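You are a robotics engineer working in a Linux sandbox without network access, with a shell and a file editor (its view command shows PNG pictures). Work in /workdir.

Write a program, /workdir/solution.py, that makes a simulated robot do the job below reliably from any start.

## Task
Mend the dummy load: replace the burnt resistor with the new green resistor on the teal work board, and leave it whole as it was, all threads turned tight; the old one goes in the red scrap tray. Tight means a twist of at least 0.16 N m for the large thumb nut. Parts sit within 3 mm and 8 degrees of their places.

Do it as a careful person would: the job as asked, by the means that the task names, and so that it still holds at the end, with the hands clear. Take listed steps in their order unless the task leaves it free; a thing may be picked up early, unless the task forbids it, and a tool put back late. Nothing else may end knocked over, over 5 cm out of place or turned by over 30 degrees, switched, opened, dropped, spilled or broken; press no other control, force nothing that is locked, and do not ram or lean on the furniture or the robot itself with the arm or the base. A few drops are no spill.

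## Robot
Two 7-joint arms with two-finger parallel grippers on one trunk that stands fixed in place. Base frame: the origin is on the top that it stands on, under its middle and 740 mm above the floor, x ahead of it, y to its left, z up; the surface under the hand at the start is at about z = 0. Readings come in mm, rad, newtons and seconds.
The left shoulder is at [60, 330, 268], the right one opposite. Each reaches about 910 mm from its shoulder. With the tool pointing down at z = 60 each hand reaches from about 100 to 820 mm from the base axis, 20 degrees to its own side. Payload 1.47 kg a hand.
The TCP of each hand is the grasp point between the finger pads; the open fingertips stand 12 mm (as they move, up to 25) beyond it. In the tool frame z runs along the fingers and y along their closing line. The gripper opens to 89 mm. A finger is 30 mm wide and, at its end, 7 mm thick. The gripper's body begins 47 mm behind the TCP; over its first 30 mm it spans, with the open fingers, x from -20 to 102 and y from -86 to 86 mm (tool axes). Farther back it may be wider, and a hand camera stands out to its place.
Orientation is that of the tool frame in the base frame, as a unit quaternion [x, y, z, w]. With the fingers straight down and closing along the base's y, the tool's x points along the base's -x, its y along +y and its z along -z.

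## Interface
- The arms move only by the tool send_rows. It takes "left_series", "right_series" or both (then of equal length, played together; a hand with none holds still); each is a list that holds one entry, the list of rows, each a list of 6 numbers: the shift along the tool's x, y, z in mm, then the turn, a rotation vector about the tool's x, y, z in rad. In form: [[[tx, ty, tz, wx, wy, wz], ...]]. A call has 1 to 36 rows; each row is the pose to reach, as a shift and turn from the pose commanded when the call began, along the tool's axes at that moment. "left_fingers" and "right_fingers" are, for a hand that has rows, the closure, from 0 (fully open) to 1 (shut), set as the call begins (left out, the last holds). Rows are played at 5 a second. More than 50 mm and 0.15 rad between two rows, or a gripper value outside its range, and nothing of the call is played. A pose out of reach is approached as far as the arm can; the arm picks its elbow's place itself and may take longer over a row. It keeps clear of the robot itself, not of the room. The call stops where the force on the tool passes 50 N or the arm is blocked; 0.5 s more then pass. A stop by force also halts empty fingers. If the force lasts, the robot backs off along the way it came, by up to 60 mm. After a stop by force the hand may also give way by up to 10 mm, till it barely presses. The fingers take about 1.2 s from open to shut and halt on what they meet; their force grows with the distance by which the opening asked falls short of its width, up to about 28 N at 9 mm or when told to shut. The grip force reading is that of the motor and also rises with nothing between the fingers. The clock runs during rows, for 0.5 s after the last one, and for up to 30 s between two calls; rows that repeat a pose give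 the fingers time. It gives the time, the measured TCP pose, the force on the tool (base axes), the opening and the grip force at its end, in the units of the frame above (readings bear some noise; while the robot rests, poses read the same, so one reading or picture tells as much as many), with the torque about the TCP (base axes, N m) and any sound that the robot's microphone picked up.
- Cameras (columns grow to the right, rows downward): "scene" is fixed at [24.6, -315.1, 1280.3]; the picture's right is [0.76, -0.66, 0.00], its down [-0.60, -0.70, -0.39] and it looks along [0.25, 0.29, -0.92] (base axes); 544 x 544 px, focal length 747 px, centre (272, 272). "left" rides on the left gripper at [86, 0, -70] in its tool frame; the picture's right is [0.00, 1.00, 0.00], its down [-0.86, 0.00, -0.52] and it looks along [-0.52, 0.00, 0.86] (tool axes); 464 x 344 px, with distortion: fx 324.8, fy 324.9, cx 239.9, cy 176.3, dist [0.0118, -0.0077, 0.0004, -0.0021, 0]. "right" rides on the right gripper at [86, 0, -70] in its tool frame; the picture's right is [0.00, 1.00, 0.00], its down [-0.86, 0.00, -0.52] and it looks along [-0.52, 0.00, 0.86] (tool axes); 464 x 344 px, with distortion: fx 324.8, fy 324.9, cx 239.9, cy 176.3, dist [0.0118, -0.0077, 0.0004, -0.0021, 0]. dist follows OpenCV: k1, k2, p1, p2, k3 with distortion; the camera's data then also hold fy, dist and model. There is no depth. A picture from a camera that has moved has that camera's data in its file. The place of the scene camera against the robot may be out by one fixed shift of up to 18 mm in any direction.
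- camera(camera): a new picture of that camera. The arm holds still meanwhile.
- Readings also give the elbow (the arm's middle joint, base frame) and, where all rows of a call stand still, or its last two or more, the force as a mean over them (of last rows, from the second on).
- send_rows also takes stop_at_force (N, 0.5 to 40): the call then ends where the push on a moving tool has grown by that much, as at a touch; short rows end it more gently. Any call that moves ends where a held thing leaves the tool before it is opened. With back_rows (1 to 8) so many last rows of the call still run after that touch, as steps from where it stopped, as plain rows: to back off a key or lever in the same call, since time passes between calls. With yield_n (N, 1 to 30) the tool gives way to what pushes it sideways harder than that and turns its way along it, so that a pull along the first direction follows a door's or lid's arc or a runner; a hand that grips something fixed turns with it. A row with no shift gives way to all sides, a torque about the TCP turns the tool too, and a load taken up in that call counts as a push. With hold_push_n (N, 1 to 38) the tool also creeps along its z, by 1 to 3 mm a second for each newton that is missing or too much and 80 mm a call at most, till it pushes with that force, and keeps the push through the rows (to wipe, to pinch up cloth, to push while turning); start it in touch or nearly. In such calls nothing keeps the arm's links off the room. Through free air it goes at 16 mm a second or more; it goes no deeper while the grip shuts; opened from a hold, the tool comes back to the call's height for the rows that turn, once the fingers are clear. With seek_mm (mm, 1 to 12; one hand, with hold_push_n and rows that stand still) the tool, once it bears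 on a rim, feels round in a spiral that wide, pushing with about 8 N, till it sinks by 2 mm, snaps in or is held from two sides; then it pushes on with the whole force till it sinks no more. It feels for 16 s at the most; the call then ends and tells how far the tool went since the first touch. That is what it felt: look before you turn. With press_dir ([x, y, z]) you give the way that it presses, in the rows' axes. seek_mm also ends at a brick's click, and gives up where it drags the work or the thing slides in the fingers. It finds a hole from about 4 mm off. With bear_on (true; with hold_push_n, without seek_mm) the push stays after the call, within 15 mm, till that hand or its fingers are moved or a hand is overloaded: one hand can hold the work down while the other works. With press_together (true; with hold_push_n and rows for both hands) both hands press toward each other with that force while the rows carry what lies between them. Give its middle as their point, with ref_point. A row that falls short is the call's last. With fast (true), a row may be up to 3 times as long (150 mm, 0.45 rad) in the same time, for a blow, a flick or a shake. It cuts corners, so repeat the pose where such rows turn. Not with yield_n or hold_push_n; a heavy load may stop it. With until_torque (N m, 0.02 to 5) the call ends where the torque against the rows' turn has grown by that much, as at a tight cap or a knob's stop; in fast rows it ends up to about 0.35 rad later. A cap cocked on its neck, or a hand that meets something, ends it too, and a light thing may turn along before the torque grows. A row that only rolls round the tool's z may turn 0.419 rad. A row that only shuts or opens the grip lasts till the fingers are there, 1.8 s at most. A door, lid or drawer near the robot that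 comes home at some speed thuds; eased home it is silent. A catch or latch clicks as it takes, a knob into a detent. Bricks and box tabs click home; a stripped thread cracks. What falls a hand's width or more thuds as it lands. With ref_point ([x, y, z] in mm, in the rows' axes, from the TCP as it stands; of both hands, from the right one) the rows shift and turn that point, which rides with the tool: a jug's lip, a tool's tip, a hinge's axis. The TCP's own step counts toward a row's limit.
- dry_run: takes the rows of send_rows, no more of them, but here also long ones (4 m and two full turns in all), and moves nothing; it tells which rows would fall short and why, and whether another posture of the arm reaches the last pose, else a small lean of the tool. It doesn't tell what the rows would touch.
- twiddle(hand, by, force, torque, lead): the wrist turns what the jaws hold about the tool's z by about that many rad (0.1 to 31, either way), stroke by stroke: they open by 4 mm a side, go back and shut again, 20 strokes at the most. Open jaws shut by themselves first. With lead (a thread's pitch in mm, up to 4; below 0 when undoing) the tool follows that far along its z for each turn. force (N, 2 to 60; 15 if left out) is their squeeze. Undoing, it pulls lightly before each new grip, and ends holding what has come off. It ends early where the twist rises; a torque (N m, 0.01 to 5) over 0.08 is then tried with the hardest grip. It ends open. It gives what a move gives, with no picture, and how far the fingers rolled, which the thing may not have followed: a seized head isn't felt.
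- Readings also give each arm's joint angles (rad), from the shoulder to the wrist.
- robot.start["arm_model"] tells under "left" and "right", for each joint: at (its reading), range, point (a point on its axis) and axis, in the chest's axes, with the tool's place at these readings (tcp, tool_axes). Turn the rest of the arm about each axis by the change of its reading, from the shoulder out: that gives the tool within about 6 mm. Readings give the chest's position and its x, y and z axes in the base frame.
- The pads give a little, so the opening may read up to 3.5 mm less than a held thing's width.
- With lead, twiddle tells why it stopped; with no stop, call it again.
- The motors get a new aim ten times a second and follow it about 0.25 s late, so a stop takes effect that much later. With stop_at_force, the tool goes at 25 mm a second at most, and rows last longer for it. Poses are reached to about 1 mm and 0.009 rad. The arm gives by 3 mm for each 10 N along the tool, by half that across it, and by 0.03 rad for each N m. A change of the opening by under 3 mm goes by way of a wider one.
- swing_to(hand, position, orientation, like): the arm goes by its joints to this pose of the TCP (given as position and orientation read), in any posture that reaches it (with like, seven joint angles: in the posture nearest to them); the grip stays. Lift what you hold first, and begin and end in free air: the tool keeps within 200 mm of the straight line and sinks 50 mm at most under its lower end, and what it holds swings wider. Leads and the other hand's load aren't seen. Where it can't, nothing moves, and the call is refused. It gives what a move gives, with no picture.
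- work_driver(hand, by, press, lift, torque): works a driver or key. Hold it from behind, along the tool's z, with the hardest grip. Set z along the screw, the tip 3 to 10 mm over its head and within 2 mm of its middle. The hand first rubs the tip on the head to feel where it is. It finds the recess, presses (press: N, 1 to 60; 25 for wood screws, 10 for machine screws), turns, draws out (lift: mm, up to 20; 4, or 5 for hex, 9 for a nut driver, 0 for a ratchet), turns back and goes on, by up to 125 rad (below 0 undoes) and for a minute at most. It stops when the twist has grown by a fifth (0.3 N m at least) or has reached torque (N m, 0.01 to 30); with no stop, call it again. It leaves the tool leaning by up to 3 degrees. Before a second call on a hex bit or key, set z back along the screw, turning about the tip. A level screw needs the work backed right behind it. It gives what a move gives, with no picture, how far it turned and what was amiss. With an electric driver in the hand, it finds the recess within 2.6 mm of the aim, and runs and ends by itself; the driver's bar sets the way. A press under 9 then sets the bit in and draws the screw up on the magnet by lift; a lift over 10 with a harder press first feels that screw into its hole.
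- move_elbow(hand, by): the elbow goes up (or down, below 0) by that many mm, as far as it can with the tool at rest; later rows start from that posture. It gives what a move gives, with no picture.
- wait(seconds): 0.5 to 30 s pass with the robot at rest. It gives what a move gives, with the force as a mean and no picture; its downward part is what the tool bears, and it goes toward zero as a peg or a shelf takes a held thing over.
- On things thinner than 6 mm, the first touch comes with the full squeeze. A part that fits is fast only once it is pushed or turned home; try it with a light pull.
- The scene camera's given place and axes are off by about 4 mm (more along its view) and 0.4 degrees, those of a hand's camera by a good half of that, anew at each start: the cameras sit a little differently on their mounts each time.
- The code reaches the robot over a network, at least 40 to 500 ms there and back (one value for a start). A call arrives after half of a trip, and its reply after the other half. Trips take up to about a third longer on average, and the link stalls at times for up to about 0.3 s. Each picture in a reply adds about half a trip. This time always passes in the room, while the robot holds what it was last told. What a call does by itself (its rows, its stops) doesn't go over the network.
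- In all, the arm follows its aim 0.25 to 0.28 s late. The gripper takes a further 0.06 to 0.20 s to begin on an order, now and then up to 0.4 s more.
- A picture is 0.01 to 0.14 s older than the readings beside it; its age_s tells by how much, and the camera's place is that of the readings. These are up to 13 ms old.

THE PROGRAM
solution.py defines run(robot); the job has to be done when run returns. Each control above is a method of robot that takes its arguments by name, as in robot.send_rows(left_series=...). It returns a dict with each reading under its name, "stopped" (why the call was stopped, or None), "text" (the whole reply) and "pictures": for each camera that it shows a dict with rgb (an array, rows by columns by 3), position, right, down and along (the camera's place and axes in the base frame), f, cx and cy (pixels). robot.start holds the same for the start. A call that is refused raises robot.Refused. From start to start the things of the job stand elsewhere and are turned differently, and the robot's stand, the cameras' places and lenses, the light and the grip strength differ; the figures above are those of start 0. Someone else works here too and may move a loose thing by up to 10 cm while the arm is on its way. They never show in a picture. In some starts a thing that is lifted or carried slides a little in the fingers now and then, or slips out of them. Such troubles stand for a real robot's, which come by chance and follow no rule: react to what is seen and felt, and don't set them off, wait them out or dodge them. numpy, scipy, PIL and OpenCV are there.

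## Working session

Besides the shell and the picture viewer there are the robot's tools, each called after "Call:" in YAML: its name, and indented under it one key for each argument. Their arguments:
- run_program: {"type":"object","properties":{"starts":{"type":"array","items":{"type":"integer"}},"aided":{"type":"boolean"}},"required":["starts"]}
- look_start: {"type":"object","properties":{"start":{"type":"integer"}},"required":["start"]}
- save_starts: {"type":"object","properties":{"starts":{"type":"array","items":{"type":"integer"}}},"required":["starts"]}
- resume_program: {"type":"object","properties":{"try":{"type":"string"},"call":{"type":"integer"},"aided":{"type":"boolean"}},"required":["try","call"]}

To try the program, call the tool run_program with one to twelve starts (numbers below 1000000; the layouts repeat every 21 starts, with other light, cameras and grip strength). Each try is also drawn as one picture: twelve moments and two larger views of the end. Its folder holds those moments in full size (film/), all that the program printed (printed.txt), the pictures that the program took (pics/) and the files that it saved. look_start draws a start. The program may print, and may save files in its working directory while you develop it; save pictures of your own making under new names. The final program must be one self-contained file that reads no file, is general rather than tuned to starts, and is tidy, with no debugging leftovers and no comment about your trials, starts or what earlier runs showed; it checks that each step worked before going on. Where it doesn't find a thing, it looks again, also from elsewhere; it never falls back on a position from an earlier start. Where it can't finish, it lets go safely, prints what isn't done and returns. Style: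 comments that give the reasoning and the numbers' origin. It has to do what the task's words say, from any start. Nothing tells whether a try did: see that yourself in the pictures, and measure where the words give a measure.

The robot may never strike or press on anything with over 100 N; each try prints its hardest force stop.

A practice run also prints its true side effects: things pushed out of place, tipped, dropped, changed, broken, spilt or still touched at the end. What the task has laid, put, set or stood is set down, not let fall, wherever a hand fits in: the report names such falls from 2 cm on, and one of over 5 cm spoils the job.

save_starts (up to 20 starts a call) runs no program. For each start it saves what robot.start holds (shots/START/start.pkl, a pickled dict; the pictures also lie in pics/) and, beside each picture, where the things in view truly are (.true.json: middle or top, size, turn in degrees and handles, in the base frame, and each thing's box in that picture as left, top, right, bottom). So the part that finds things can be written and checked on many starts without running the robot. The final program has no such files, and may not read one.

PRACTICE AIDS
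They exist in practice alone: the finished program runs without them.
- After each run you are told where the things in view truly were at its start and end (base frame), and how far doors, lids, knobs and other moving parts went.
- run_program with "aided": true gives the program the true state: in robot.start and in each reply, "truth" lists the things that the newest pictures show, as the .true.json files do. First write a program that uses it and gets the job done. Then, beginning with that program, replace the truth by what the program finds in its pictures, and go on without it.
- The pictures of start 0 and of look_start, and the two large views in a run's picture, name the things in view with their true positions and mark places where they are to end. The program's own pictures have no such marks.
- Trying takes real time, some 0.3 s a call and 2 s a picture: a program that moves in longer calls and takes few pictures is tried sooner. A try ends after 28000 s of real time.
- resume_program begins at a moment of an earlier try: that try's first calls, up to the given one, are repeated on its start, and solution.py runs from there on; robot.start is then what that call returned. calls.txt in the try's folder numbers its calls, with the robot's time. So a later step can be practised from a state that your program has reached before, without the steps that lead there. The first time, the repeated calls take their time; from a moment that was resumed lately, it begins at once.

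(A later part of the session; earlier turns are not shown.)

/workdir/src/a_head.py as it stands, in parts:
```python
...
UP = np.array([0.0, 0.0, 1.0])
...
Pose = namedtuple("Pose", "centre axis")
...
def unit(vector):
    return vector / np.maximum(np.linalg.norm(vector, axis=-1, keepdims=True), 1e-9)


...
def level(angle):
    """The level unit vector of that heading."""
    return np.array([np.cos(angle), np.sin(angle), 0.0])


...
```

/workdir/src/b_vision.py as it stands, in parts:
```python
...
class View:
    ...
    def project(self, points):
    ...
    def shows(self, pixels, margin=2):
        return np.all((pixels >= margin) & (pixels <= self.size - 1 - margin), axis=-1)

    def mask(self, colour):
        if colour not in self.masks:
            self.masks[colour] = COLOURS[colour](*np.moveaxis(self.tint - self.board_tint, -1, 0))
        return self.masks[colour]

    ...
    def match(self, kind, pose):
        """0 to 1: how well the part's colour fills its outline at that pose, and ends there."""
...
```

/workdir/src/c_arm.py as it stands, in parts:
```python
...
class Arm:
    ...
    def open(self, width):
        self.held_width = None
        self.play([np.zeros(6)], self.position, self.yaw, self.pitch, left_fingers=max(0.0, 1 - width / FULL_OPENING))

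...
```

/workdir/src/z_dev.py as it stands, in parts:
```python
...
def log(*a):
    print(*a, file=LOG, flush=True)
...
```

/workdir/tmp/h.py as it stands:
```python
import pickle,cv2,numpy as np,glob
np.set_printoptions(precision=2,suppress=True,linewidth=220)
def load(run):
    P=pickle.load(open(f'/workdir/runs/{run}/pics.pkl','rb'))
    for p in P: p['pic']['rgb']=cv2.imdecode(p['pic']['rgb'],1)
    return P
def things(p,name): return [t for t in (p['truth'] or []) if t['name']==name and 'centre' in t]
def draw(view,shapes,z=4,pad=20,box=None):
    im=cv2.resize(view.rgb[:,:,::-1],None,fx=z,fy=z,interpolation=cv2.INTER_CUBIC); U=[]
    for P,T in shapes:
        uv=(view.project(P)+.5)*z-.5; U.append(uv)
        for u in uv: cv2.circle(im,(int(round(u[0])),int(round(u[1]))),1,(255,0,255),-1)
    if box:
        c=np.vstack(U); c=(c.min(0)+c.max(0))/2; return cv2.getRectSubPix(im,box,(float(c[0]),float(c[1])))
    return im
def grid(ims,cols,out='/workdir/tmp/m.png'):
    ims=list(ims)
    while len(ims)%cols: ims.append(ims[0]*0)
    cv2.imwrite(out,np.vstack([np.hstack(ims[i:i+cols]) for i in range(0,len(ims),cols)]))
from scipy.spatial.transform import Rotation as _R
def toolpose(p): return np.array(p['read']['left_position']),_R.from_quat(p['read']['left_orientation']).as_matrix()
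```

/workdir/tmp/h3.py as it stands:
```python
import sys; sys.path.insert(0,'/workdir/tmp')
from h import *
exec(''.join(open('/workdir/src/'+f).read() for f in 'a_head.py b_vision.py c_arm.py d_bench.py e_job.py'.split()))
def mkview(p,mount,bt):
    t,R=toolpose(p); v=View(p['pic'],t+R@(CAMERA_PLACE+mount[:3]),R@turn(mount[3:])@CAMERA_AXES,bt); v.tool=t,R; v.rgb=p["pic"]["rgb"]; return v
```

```bash
cd /workdir && awk '/DROP burnt/{f=1} f' runs/016_start10/log.txt | cut -c1-260 | head -60
```

```text
DROP burnt resistor lane [394.   15.4  33. ] -> [([477.0, 28.0, 19.0], 91)]
#249 t457.7 swing_to {'hand': 'left'} p [360.4 130.3 327.2] yaw -34 q3 0.0 q7 -0.0 F [-0.7  0.2  0.5] Tz 0.0 w 61.7 
#250 t459.8 send_rows {} p [313.3  35.3 214.8] yaw -0 q3 0.3 q7 0.8 F [-0.2  0.4 -1. ] Tz -0.02 w 61.7 
PIC 34 practice>scrap_burnt>find>find>confirm
  cand dummy load [('0.79/0.78', [314.0, 36.1, 33.0], [0.0, 1.0, 0.0]), ('0.79/0.78', [314.0, 36.1, 33.0], [-0.0, -1.0, 0.0])] err [  0.    8.1 -31. ] tilt 0
#252 t461.7 send_rows {} p [276.4  12.3 226.1] yaw 0 q3 0.6 q7 1.3 F [ 0.1 -0.1  0.2] Tz -0.03 w 61.7 
PIC 35 practice>scrap_burnt>find>look_down
  cand burnt resistor [('0.65/0.50', [476.0, 40.6, 41.4], [-0.5, 0.01, 0.87]), ('0.66/0.48', [480.7, 41.3, 32.4], [-0.5, 0.02, 0.87])] err [-1.  12.6 22.4] tilt 91
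#255 t466.9 send_rows {} p [376.4  26.5 219.9] yaw -91 q3 -0.4 q7 -1.0 F [-1.2  0.2 -0.4] Tz 0.01 w 61.7 
#256 t470.1 send_rows {} p [476.   41.1 214.5] yaw 178 q3 -0.5 q7 -2.6 F [-0.7  0.6 -0.7] Tz 0.02 w 61.7 
PIC 36 practice>scrap_burnt>find>confirm
  cand burnt resistor [('0.60/0.49', [451.5, 31.1, 41.0], [0.0, 0.0, 1.0]), ('0.46/0.49', [456.7, 30.5, 41.4], [-0.49, 0.08, 0.87])] err [-25.5   3.1  22. ] tilt 91
#259 t472.3 send_rows {} p [451.1  32.6 214.4] yaw 180 q3 -0.5 q7 -2.5 F [ 0.1  0.9 -0.6] Tz 0.04 w 61.7 
PIC 37 practice>scrap_burnt>find>confirm
  cand burnt resistor [('0.51/0.41', [452.2, 30.0, 41.4], [-0.5, 0.06, 0.87])] err [-24.8   2.   22.4] tilt 91
#262 t474.8 send_rows {'left_fingers': np.float64(0.54)} p [451.2  32.6 214.3] yaw 180 q3 -0.5 q7 -2.5 F [-0.1  0.3  0.1] Tz 0.02 w 40.1 
#263 t475.9 send_rows {} p [454.6  31.3 215.4] yaw 173 q3 -0.5 q7 -2.7 F [-0.6 -0.1  0.1] Tz 0.03 w 40.1 
#264 t480.9 send_rows {'stop_at_force': 6} p [454.5  30.  110.1] yaw 173 q3 -0.5 q7 -2.7 F [-1.   0.3 -1.1] Tz -0.01 w 40.1 
PIC 38 practice>scrap_burnt>pick_up>reach_for>stays
  cand burnt resistor [] 
#267 t483.4 send_rows {} p [454.   29.8 214. ] yaw 173 q3 -0.5 q7 -2.7 F [0.8 0.5 0.4] Tz -0.01 w 40.1 
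#268 t484.4 send_rows {} p [452.9  29.6 214.1] yaw 173 q3 -0.5 q7 -2.7 F [0.  0.2 0.6] Tz 0.0 w 40.1 
PIC 39 practice>scrap_burnt>pick_up>reach_for>find>confirm
  cand burnt resistor [('0.53/0.39', [452.4, 31.2, 41.4], [-0.49, 0.08, 0.87]), ('0.53/0.39', [452.4, 31.2, 41.4], [-0.49, 0.08, 0.87])] err [-24.6   3.2  22.4] tilt 91
#271 t486.5 send_rows {'left_fingers': np.float64(0.45)} p [453.   29.6 214.1] yaw 173 q3 -0.5 q7 -2.7 F [-0.1  0.9 -0.5] Tz -0.02 w 49.0 
#272 t487.8 send_rows {} p [453.8  33.5 214.9] yaw -174 q3 -0.5 q7 -2.4 F [ 0.7 -0.5  0.7] Tz 0.0 w 49.0 
#273 t492.8 send_rows {'stop_at_force': 6} p [454.8  35.  110.4] yaw -175 q3 -0.5 q7 -2.5 F [-0.8  0.  -0.4] Tz -0.02 w 49.0 
PIC 40 practice>scrap_burnt>pick_up>reach_for>stays
  cand burnt resistor [] 
#276 t495.6 send_rows {} p [453.7  33.3 213.9] yaw -175 q3 -0.5 q7 -2.4 F [-0.2  0.1  0.1] Tz 0.01 w 49.0 
#277 t496.6 send_rows {} p [452.1  31.1 214. ] yaw -175 q3 -0.5 q7 -2.4 F [-0.4 -0.6  0.4] Tz 0.0 w 49.0 
PIC 41 practice>scrap_burnt>pick_up>reach_for>find>confirm
  cand burnt resistor [('0.50/0.39', [452.4, 29.7, 41.4], [-0.5, 0.04, 0.87]), ('0.50/0.38', [452.5, 29.8, 41.4], [-0.5, 0.04, 0.87])] err [-24.6   1.7  22.4] tilt 91
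#280 t498.9 send_rows {'left_fingers': np.float64(0.54)} p [452.1  31.1 214. ] yaw -175 q3 -0.5 q7 -2.4 F [-0.2 -0.6  0.2] Tz 0.0 w 40.0 
#281 t500.2 send_rows {} p [454.1  29.9 215.5] yaw 176 q3 -0.5 q7 -2.6 F [ 0.2  0.4 -0.2] Tz -0.01 w 40.0 
#282 t505.2 send_rows {'stop_at_force': 6} p [454.   30.4 109.5] yaw 176 q3 -0.5 q7 -2.7 F [-0.1 -0.6  0.3] Tz 0.01 w 40.0 
PIC 42 practice>scrap_burnt>pick_up>reach_for>stays
  cand burnt resistor [] 
#285 t507.7 send_rows {} p [454.8  29.5 215.8] yaw 176 q3 -0.5 q7 -2.6 F [ 0.2 -0.3 -0.8] Tz 0.02 w 40.0 
#286 t508.8 send_rows {} p [453.   29.6 215.1] yaw 176 q3 -0.5 q7 -2.6 F [-0.2  0.2 -0.4] Tz -0.02 w 40.0 
PIC 43 practice>scrap_burnt>pick_up>reach_for>find>confirm
  cand burnt resistor [('0.53/0.43', [452.4, 30.2, 41.4], [-0.5, 0.03, 0.87]), ('0.53/0.43', [452.5, 30.3, 41.4], [-0.5, 0.03, 0.87])] err [-24.6   2.2  22.4] tilt 91
  !! reach_for Setback('the fingers could not get round it')
  !! reach_for Setback('the fingers could not get round it')
  !! pick_up Setback('the fingers could not get round it')
SETBACK The burnt resistor: the fingers could not get round it. Trying again.
#288 t513.9 send_rows {} p [360.9 130.3 327.1] yaw -34 q3 -0.3 q7 0.1 F [-0.8  0.7  0.3] Tz -0.01 w 40.0 
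#289 t515.2 swing_to {'hand': 'left'} p [360.1 129.9 328. ] yaw -34 q3 0.0 q7 -0.0 F [ 0.8 -0.2 -0.7] Tz 0.01 w 40.0 
#291 t520.4 send_rows {} p [452.9  29.  215.7] yaw 176 q3 -0.1 q7 -2.6 F [-0.2  0.6  0. ] Tz 0.0 w 40.0 
PIC 44 practice>scrap_burnt>find>confirm
  cand burnt resistor [('0.54/0.42', [452.2, 30.3, 41.4], [-0.49, 0.08, 0.87]), ('0.54/0.41', [452.2, 30.3, 41.4], [-0.49, 0.08, 0.87])] err [-24.8   2.3  22.4] tilt 91
#294 t522.8 send_rows {'left_fingers': np.float64(0.54)} p [452.8  29.  215.8] yaw 176 q3 -0.1 q7 -2.6 F [0.3 0.4 0.6] Tz -0.01 w 40.0 
#295 t523.8 send_rows {} p [453.8  29.1 215.7] yaw 171 q3 -0.1 q7 -2.7 F [ 0.1 -0.7  0.8] Tz 0.02 w 40.0 
#296 t528.8 send_rows {'stop_at_force': 6} p [454.   29.8 110.4] yaw 171 q3 -0.1 q7 -2.7 F [-0.7  0.4  0.6] Tz -0.04 w 40.0 
PIC 45 practice>scrap_burnt>pick_up>reach_for>stays
  cand burnt resistor [] 
#299 t531.7 send_rows {} p [454.6  31.6 214.1] yaw 171 q3 -0.1 q7 -2.7 F [ 0.6 -0.4  0.2] Tz 0.0 w 40.0 
#300 t533.0 send_rows {} p [452.9  30.7 214.9] yaw -174 q3 -0.1 q7 -2.4 F [ 0.1 -0.4  0.2] Tz -0.01 w 40.0 
PIC 46 practice>scrap_burnt>pick_up>reach_for>find>confirm
  cand burnt resistor [('0.50/0.43', [452.3, 29.1, 41.4], [-0.5, -0.02, 0.87]), ('0.50/0.36', [452.6, 29.7, 41.4], [-0.5, 0.03, 0.87])] err [-24.7   1.1  22.4] tilt 91
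```

```bash
cd /workdir/tmp && cat > t33.py <<'E'
from h3 import *
out=[]; data=[]
for run in ['016_start10','016_start23','016_start25','016_start28','016_start30','015_start23','015_start25','015_start28','015_start10']:
    P=pickle.load(open(f'/workdir/runs/{run}/pics.pkl','rb')); mount,bt,ch=pickle.load(open(f'/workdir/runs/{run}/state.pkl','rb'))
    n=0; last=None
    for i,p in enumerate(P):
        T=things(p,'burnt resistor')
        if not T: continue
        t=T[0]; c=np.array(t['centre'])
        if abs(c[2]-65)<2 and t.get('tilt',0)<3: continue
        pos,R=toolpose(p)
        if last is not None and np.linalg.norm(pos-last[0])<15 and np.abs(R-last[1]).max()<.3: continue
        q=dict(p); q['pic']=dict(p['pic']); q['pic']['rgb']=cv2.imdecode(p['pic']['rgb'],1); v=mkview(q,mount,bt)
        if not v.shows(v.project(c),25) or p['read']['left_width']<24: continue
        last=pos,R; data.append((run,i,p,mount,bt,t)); n+=1
        if n>=14: break
pickle.dump(data,open('burnt_set.pkl','wb')); print(len(data)); print(data[0][5])
import collections; print(collections.Counter(d[0] for d in data))
ims=[]
for run in ['016_start10','016_start23','016_start25','016_start28','016_start30']:
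  for _,i,p,mount,bt,t in [d for d in data if d[0]==run][1:7:2]:
    q=dict(p); q['pic']=dict(p['pic']); q['pic']['rgb']=cv2.imdecode(p['pic']['rgb'],1); v=mkview(q,mount,bt)
    u=tuple(map(float,v.project(np.array(t['centre']))))
    a=cv2.getRectSubPix(np.clip(v.rgb[:,:,::-1]*1.6,0,255).astype(np.uint8),(100,100),u); m=cv2.getRectSubPix(v.mask('burnt').astype(np.uint8)*255,(100,100),u)
    ims+= [cv2.resize(a,None,fx=2,fy=2),cv2.resize(cv2.cvtColor(m,8),None,fx=2,fy=2)]
grid(ims,6)
E
python3 t33.py
```

```text
116
{'name': 'burnt resistor', 'centre': [477.0, 28.0, 19.0], 'size': [19.0, 19.0, 64.0], 'yaw': -98.0, 'tilt': 91, 'foot_top_z': [5.0, 32.0]}
Counter({'016_start10': 14, '016_start23': 14, '016_start25': 14, '016_start28': 14, '016_start30': 14, '015_start23': 14, '015_start25': 14, '015_start28': 14, '015_start10': 4})
```

View /workdir/tmp/m.png

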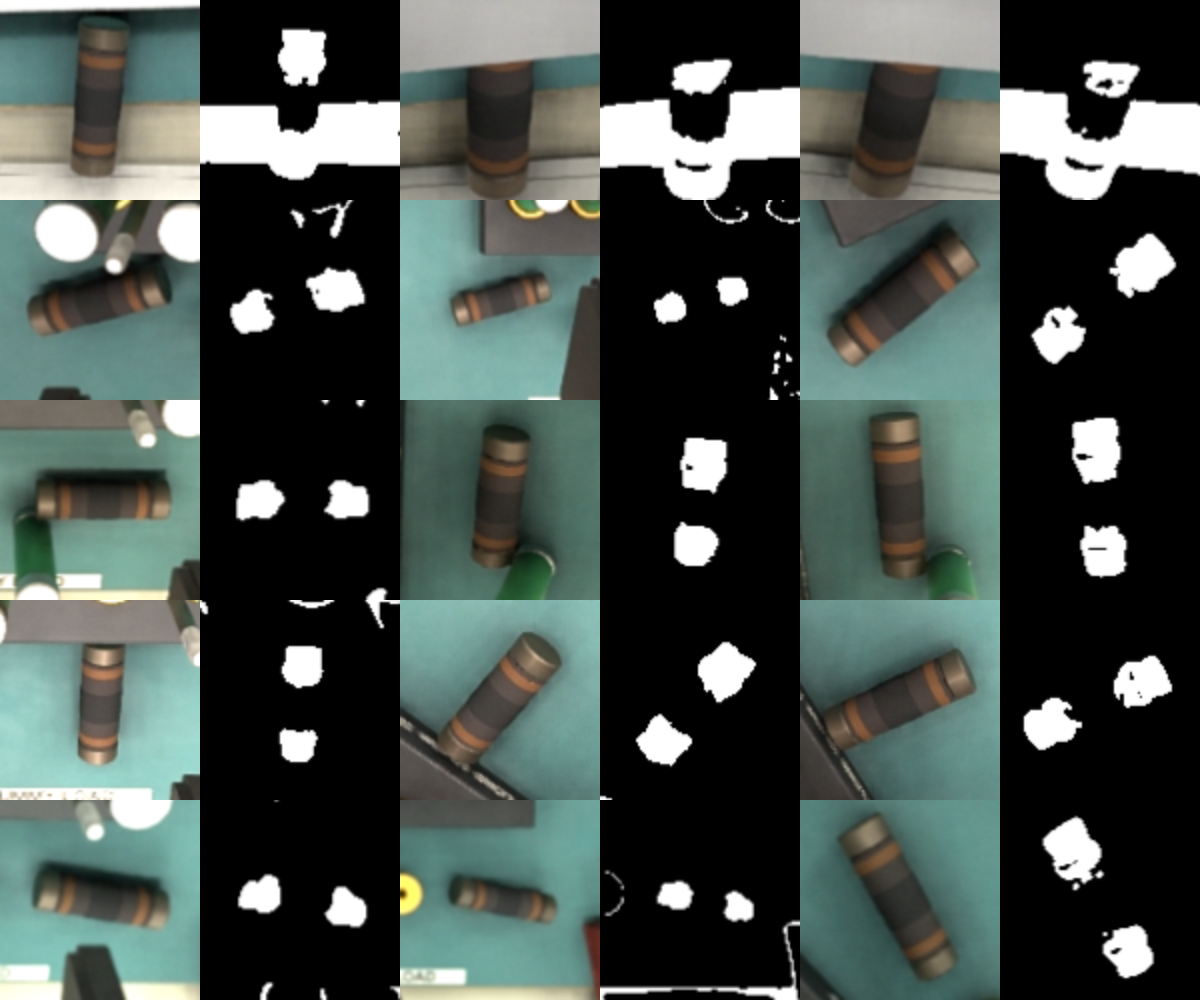

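```bash
cd /workdir/tmp && cat > t34.py <<'E'
from h3 import *
D=pickle.load(open('burnt_set.pkl','rb'))
def view(p,mount,bt):
    q=dict(p); q['pic']=dict(p['pic']); q['pic']['rgb']=cv2.imdecode(p['pic']['rgb'],1); return mkview(q,mount,bt)
def truepose(t):
    tl=np.radians(t['tilt']); return Pose(np.array(t['centre'])-[0,0,.7], UP if abs(np.cos(tl))>.99 else None)
if __name__=='__main__':
  import collections
  S=collections.defaultdict(list)
  for run,i,p,mount,bt,t in D:
    if abs(t['tilt']-90)>3: continue
    v=view(p,mount,bt); c=np.array(t['centre']); T=v.tint-bt
    def at(P):
        u=v.project(P); ok=v.shows(u); u=np.rint(u[ok]).astype(int); return T[u[:,1],u[:,0]]
    # axis heading: darkest line through the centre
    hs=np.radians(np.arange(0,180,3)); top=c+9*unit(v.eye-c)
    sc=[np.mean(at(top+np.linspace(-22,22,15)[:,None]*level(h))[:,2]) for h in hs]; ax=level(hs[np.nanargmin(sc)])
    for z in (0,6,11,15,18,21,27):
        x=at(top+np.array([[-z],[z]])*ax)
        if len(x): S[run,'z%02d'%z]+=list(x)
    L=[q for q in things(p,'vented cover')]; base=things(p,'dummy load base')
    if base:
        b0=np.array(base[0]['centre'])+[0,8,0]
        for s in (-1,1):
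            pts=np.array([[b0[0]+s*31,b0[1]+y,33] for y in (-80,-43,0,43,80)])
            if (v.eye[0]-b0[0])*s>0: S[run,'top']+=list(at(pts))
            if (v.eye[0]-b0[0])*s>70: S[run,'side']+=list(at(pts+[s*7,0,-12]))
  for k in sorted({k[1] for k in S}):
    print(k)
    for run in sorted({k[0] for k in S}):
        if S[run,k]: print('   ',run,np.percentile(S[run,k],[15,50,85],axis=0).T.round(2).tolist())
E
python3 t34.py 2>/dev/null | awk '/^[a-z]/{print;n=0;next} n++<5'
```

```text
side
    015_start23 [[0.13, 0.2, 0.25], [-0.07, -0.05, -0.05], [-1.94, -1.85, -1.74]]
    016_start23 [[0.12, 0.26, 0.34], [-0.04, -0.02, 0.01], [-1.52, -1.09, -0.42]]
    016_start25 [[0.19, 0.24, 0.29], [-0.04, -0.03, -0.02], [-1.34, -1.09, -0.72]]
    016_start28 [[0.2, 0.27, 0.32], [-0.04, -0.02, -0.0], [-1.42, -1.14, -0.7]]
    016_start30 [[0.17, 0.24, 0.3], [-0.03, -0.02, 0.0], [-1.3, -0.99, -0.65]]
top
    015_start23 [[0.35, 0.35, 0.36], [-0.0, 0.01, 0.01], [-0.71, -0.55, -0.33]]
    016_start10 [[0.35, 0.36, 0.36], [0.01, 0.01, 0.01], [-0.49, -0.44, -0.42]]
    016_start23 [[0.35, 0.36, 0.36], [-0.0, 0.01, 0.02], [-0.94, -0.69, -0.4]]
    016_start25 [[0.35, 0.36, 0.37], [-0.02, -0.0, 0.01], [-1.13, -0.95, -0.56]]
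    016_start28 [[0.35, 0.36, 0.37], [-0.01, 0.01, 0.01], [-0.99, -0.73, -0.55]]
z00
    015_start23 [[0.36, 0.38, 0.39], [-0.03, -0.01, -0.01], [-1.55, -1.0, -0.95]]
    016_start10 [[0.36, 0.37, 0.39], [-0.01, -0.01, 0.01], [-1.39, -1.13, -1.1]]
    016_start23 [[0.36, 0.36, 0.38], [-0.01, -0.0, 0.01], [-1.19, -0.98, -0.86]]
    016_start25 [[0.35, 0.37, 0.38], [-0.03, -0.02, -0.01], [-1.23, -1.19, -1.04]]
    016_start28 [[0.35, 0.36, 0.37], [-0.01, -0.0, 0.01], [-1.09, -0.99, -0.9]]
z06
    015_start23 [[0.37, 0.38, 0.39], [-0.03, -0.02, 0.0], [-1.58, -1.15, -0.98]]
    016_start10 [[0.36, 0.41, 0.44], [-0.03, -0.01, -0.0], [-1.53, -1.1, -0.98]]
    016_start23 [[0.35, 0.37, 0.4], [-0.03, -0.02, -0.0], [-1.26, -0.93, -0.79]]
    016_start25 [[0.35, 0.38, 0.42], [-0.03, -0.03, -0.01], [-1.22, -1.12, -0.98]]
    016_start28 [[0.36, 0.37, 0.4], [-0.02, -0.01, -0.0], [-1.13, -1.01, -0.88]]
z11
    015_start23 [[0.11, 0.17, 0.41], [-0.04, -0.03, 0.0], [-1.56, -1.21, -0.76]]
    016_start10 [[0.38, 0.42, 0.47], [-0.05, -0.03, -0.01], [-1.69, -1.08, -0.98]]
    016_start23 [[0.36, 0.42, 0.44], [-0.05, -0.03, -0.01], [-1.38, -0.9, -0.72]]
    016_start25 [[0.38, 0.41, 0.45], [-0.07, -0.03, -0.01], [-1.31, -1.16, -0.86]]
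    016_start28 [[0.37, 0.42, 0.43], [-0.03, -0.02, -0.01], [-1.02, -0.91, -0.81]]
z15
    015_start23 [[-0.0, 0.1, 0.42], [-0.08, -0.02, 0.0], [-1.89, -1.06, -0.55]]
    016_start10 [[0.41, 0.43, 0.63], [-0.23, -0.06, -0.03], [-1.46, -0.92, -0.83]]
    016_start23 [[0.39, 0.43, 0.53], [-0.16, -0.05, -0.02], [-1.36, -0.83, -0.61]]
    016_start25 [[0.38, 0.44, 0.57], [-0.21, -0.08, -0.03], [-1.37, -1.17, -0.86]]
    016_start28 [[0.4, 0.44, 0.5], [-0.1, -0.04, -0.01], [-1.08, -0.96, -0.78]]
z18
    015_start23 [[-0.03, 0.15, 0.43], [-0.1, -0.05, -0.01], [-2.01, -1.06, -0.48]]
    016_start10 [[0.36, 0.47, 0.63], [-0.26, -0.13, -0.01], [-1.13, -0.96, -0.03]]
    016_start23 [[0.32, 0.46, 0.6], [-0.22, -0.09, -0.03], [-1.38, -0.79, -0.49]]
    016_start25 [[0.3, 0.45, 0.53], [-0.22, -0.13, -0.08], [-1.47, -1.09, -0.75]]
    016_start28 [[0.37, 0.49, 0.6], [-0.22, -0.14, -0.06], [-1.11, -0.87, -0.72]]
z21
    015_start23 [[-0.03, 0.18, 0.27], [-0.16, -0.05, -0.01], [-1.63, -0.95, -0.34]]
    016_start10 [[0.36, 0.45, 0.59], [-0.23, -0.18, -0.01], [-1.28, -0.84, 0.01]]
    016_start23 [[0.26, 0.37, 0.55], [-0.19, -0.09, -0.05], [-1.44, -0.77, -0.38]]
    016_start25 [[0.13, 0.29, 0.44], [-0.17, -0.1, -0.05], [-1.67, -1.09, -0.79]]
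    016_start28 [[0.25, 0.4, 0.52], [-0.19, -0.12, -0.06], [-0.99, -0.77, -0.57]]
z27
    015_start23 [[0.01, 0.04, 0.17], [-0.05, -0.0, 0.0], [-1.19, -0.56, -0.25]]
    016_start10 [[0.19, 0.36, 0.42], [-0.16, -0.1, -0.01], [-1.31, -0.63, 0.02]]
    016_start23 [[0.04, 0.09, 0.18], [-0.03, -0.01, 0.0], [-1.17, -0.56, -0.21]]
    016_start25 [[-0.05, 0.01, 0.05], [-0.14, -0.04, -0.01], [-1.31, -0.86, -0.7]]
    016_start28 [[0.05, 0.08, 0.12], [-0.02, -0.01, 0.0], [-0.8, -0.48, -0.23]]
```

```bash
cd /workdir && awk '/reach_for cover/{f=1} f' runs/016_start24/log.txt | grep -v PIC | cut -c1-200 | head -14; grep -h "spot" runs/016_*/log.txt | cut -c1-110 | head -40
```

```text
== t344 reach_for cover
#194 t346.0 send_rows {'left_fingers': 1.0} p [363.8 136.7 103.6] yaw -90 q3 -0.1 q7 -1.0 F [-0.3  1.1  2.9] Tz 0.07 w 46.0 
#195 t347.8 send_rows {'stop_at_force': 15} p [364.9 135.6 128.4] yaw -90 q3 -0.1 q7 -1.0 F [ 0.5 -0.8 -2.5] Tz -0.03 w 46.0 
#196 t349.6 send_rows {} p [363.8 136.  220.2] yaw -90 q3 -0.1 q7 -1.0 F [ 0.  -0.3 -1.6] Tz 0.03 w 46.0 
== t350 pick_up cover
  spot cover [372.3 353.1  79. ] [1.0, -0.0, 0.0] yaw 0 pitch 0
#198 t352.9 send_rows {} p [444.4 136.  220.5] yaw -90 q3 -0.2 q7 -1.1 F [ 0.9  0.1 -1. ] Tz -0.03 w 46.0 
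#199 t355.5 send_rows {} p [371.9 352.9 220.9] yaw -90 q3 -0.4 q7 -1.4 F [ 0.2  0.3 -2.5] Tz 0.02 w 46.0 
#200 t359.5 send_rows {} p [372.2 352.3 220.4] yaw 0 q3 -0.1 q7 0.0 F [-0.4  0.3 -0.6] Tz -0.01 w 0.1 ['heard: thud', 'stopped in row 13 (left hand): the held thing left the tool; the commanded pose i
#201 t361.1 wait {'seconds': 1.0} p [372.2 352.3 220.4] yaw 0 q3 -0.1 q7 0.0 F [ 1.  -0.6 -0.2] Tz -0.02 w 0.1 
  !! lay_down Setback('it slipped out of the fingers')
SETBACK The cover: it slipped out of the fingers. Trying again.
#202 t361.9 swing_to {'hand': 'left'} p [372.2 352.3 220.4] yaw 0 q3 -0.1 q7 0.0 F [ 1.   1.2 -0.4] Tz 0.01 w 0.1 
#203 t364.1 send_rows {} p [359.5 129.9 328.1] yaw -34 q3 0.2 q7 -0.1 F [-0.3 -0.2  0.1] Tz 0.01 w 0.1 
  spot first nut [ 371.2 -149.    18.4] [0.0, 0.0, 1.0] yaw -0 pitch -0
  spot second nut [371.2 175.   21.3] [-0.4, -0.61, 0.68] yaw 90 pitch -30
  spot second nut [335.2 235.   18.4] [0.0, 0.0, 1.0] yaw -0 pitch -0
  spot cover [407.2  31.   79. ] [0.0, -1.0, 0.0] yaw -90 pitch 0
  spot first nut [ 270.8 -101.8   18.4] [0.0, 0.0, 1.0] yaw 45 pitch -0
  spot second nut [366.8 330.2  13.6] [-0.0, 0.0, -1.0] yaw 0 pitch 15
  spot second nut [342.8 294.2  21.5] [-0.71, -0.7, 0.0] yaw 45 pitch -30
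  spot second nut [414.8 330.2  18.4] [0.0, 0.0, 1.0] yaw 0 pitch -0
  spot cover [462.8 138.2  79. ] [0.0, -1.0, 0.0] yaw -90 pitch 0
  spot first nut [264.3 -90.9  18.4] [0.0, 0.0, 1.0] yaw 45 pitch -1
  spot second nut [276.3 125.1  18.4] [0.0, 0.0, 1.0] yaw -180 pitch -0
  spot cover [372.3 353.1  79. ] [1.0, -0.0, 0.0] yaw 0 pitch 0
  spot first nut [ 397.5 -142.3   18.4] [0.0, 0.0, 1.0] yaw -45 pitch -0
  spot second nut [277.5 121.7  18.4] [0.0, 0.0, 1.0] yaw -180 pitch 0
  spot cover [373.5 229.7  79. ] [1.0, -0.0, 0.0] yaw -0 pitch 0
  spot first nut [ 375.3 -166.9   18.4] [0.0, 0.0, 1.0] yaw -90 pitch 0
  spot second nut [327.3 181.1  21.3] [-0.57, 0.46, 0.68] yaw 0 pitch -30
  spot second nut [351.3 181.1  18.4] [0.0, 0.0, 1.0] yaw 0 pitch 0
  spot cover [459.3  85.1  79. ] [-0.0, -1.0, 0.0] yaw -90 pitch 0
  spot first nut [ 389.9 -140.8   18.4] [0.0, 0.0, 1.0] yaw -45 pitch 0
  spot second nut [281.9  27.2  18.4] [0.0, 0.0, 1.0] yaw -180 pitch -0
  spot cover [377.9 231.2  79. ] [1.0, -0.0, 0.0] yaw -0 pitch 0
```

```bash
cd /workdir && python3 - <<'E'
import glob,re
for f in sorted(glob.glob('runs/0[01]*/log.txt')):
    L=open(f).read().split('\n'); part=None; tg=None
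    for i,l in enumerate(L):
        m=re.match(r'== t(\d+) reach_for (.*)',l)
        if m: part=m.group(2)
        m=re.match(r'#\d+ t([\d.]+).* p \[([^\]]*)\]',l)
        if m and "'left_fingers': 1.0" in l: tg=float(m.group(1))
        if m and 'held thing left' in l and 'left_fingers' not in l:
            nxt=[x for x in L[i:i+150] if x.startswith('  cand '+str(part)) and 'tilt' in x][:1]
            print(f[5:-8],part,'p',m.group(2),'| ->',nxt and nxt[0][nxt[0].rindex('tilt'):], 'thud' if 'thud' in l+L[i+1] else '')
E
```

```text
011_start22 first nut p 266.1  30.1 178.4 | -> tilt 0 
011_start27 first nut p 267.4  33.1 176.5 | -> tilt 47 
011_start37 second nut p 466.  -87.1 177.9 | -> tilt 0 
013_start22 second nut p 443.6  32.  176.4 | -> tilt 0 
013_start27 new resistor p  329.  -224.1  217.5 | -> tilt 0 thud
013_start27 cover p 378.7 228.3 222.8 | -> tilt 0 
013_start27 cover p 379.8 228.9 222.  | -> tilt 0 
013_start27 cover p 384.2 233.  221.8 | -> tilt 0 thud
013_start32 first nut p 393.8 245.6 176.6 | -> tilt 0 thud
013_start37 cover p 364.3 136.  222.4 | -> tilt 20 
013_start37 burnt resistor p 363.9 111.5 125.4 | -> tilt 10 
013_start37 new resistor p 364.  112.2 216.7 | -> [] 
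015_start23 new resistor p 273.4 150.8 108.2 | -> tilt 0 
015_start23 new resistor p 449.   67.2 171.5 | -> tilt 90 thud
015_start23 new resistor p 450.7  67.8  87.1 | -> [] 
015_start23 first nut p 488.6 -55.3 182.5 | -> tilt 180 thud
015_start23 first nut p 268.7 115.6  62.6 | -> tilt 180 
015_start23 first nut p 485.3 -61.4 178.  | -> tilt 180 
015_start24 cover p 348.6 341.6 223.2 | -> tilt 0 thud
015_start24 burnt resistor p 463.6 105.1 189.7 | -> [] thud
015_start25 second nut p 445.5  49.9 178.  | -> tilt 0 thud
015_start25 second nut p 469.6 -74.2 185.7 | -> tilt 180 
015_start25 new resistor p 349.  -93.7 206.4 | -> tilt 90 
016_start24 cover p 372.2 352.3 220.4 | -> tilt 90 thud
```

```bash
cd /workdir && ls && wc -l src/* && cat build.sh && cat src/a_head.py
```

```text
build.sh
pics
runs
shots
solution.py
src
src_v1
src_v2
start0
tmp
   86 src/a_head.py
  444 src/b_vision.py
  217 src/c_arm.py
  479 src/d_bench.py
  341 src/e_job.py
   47 src/x_drop.py
    9 src/x_dry.py
   34 src/x_reach.py
   72 src/z_dev.py
 1729 total
#!/bin/bash
# build.sh [extra files in src]
cd /workdir/src; cat a_head.py b_vision.py c_arm.py d_bench.py e_job.py "$@" > ../solution.py; python3 -c "
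import ast;ast.parse(open('/workdir/solution.py').read())" && wc -l ../solution.py
"""Mend the dummy load: swap its burnt resistor for the new one and close it up again.

The left arm does the work, guided by its own camera; the right one is parked.
    1. Survey the board, and calibrate the hand camera on the load's two thumb nuts.
    2. Undo both nuts, lift off the cover, and lay them on free spots of the board.
    3. Tell the burnt resistor by its colour, pull it, and stand it in the scrap tray.
    4. Plug in the new one, put the cover back, run both nuts down and tighten them.
Things get moved and grips can slip, so every part is looked at again until the fingers shut on
it, is measured in the hand before it is put anywhere, and is sought anew if it is lost.

Units are mm, rad, N and N m; places are in the base frame. Sizes and heights were measured on
the parts; where the parts stand is always taken from the pictures.
"""
import contextlib
import functools
import itertools
from collections import namedtuple

import cv2
import numpy as np
from scipy.optimize import least_squares
from scipy.spatial.transform import Rotation

UP = np.array([0.0, 0.0, 1.0])

# Heights above the table top.
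BOARD_TOP = 9.0
TRAY_FLOOR = 13.0
BASE_TOP = 33.0       # the load's black base: resistors and cover stand on it
SOCKET_RIM = 45.0
COVER_TOP = 103.0
STUD_TIP = 119.0

# The load's plan: offsets along its length from its middle.
BASE_SIZE = (180.0, 76.0)
PLUG = 16.0           # stands out at one end
STUDS = (-43.0, 43.0)
SOCKETS = (-62.0, -24.0, 24.0, 62.0)
THREAD_LENGTH = 6.0   # a nut rises this far before it comes off, by 1 mm a turn
PITCH = 1.0

# A part's middle, and its axis (round parts) or its long direction (oblong ones).
Pose = namedtuple("Pose", "centre axis")


class Setback(Exception):
    """A part did not get where it should; another go may do it."""


class Trouble(Exception):
    """A step cannot be finished."""


def turn(vector):
    return Rotation.from_rotvec(vector).as_matrix()


def unit(vector):
    return vector / np.maximum(np.linalg.norm(vector, axis=-1, keepdims=True), 1e-9)


def heading(vector):
    return np.arctan2(vector[1], vector[0])


def tilt_of(axis):
    return np.arccos(np.clip(axis[2], -1, 1))


def level(angle):
    """The level unit vector of that heading."""
    return np.array([np.cos(angle), np.sin(angle), 0.0])


def at_height(point, z):
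    return np.array([point[0], point[1], z], float)


def gap(a, b):
    """Distance as seen from above."""
    return np.linalg.norm(np.asarray(a)[..., :2] - np.asarray(b)[..., :2], axis=-1)


def wrap(angle):
    return (angle + np.pi) % (2 * np.pi) - np.pi
```

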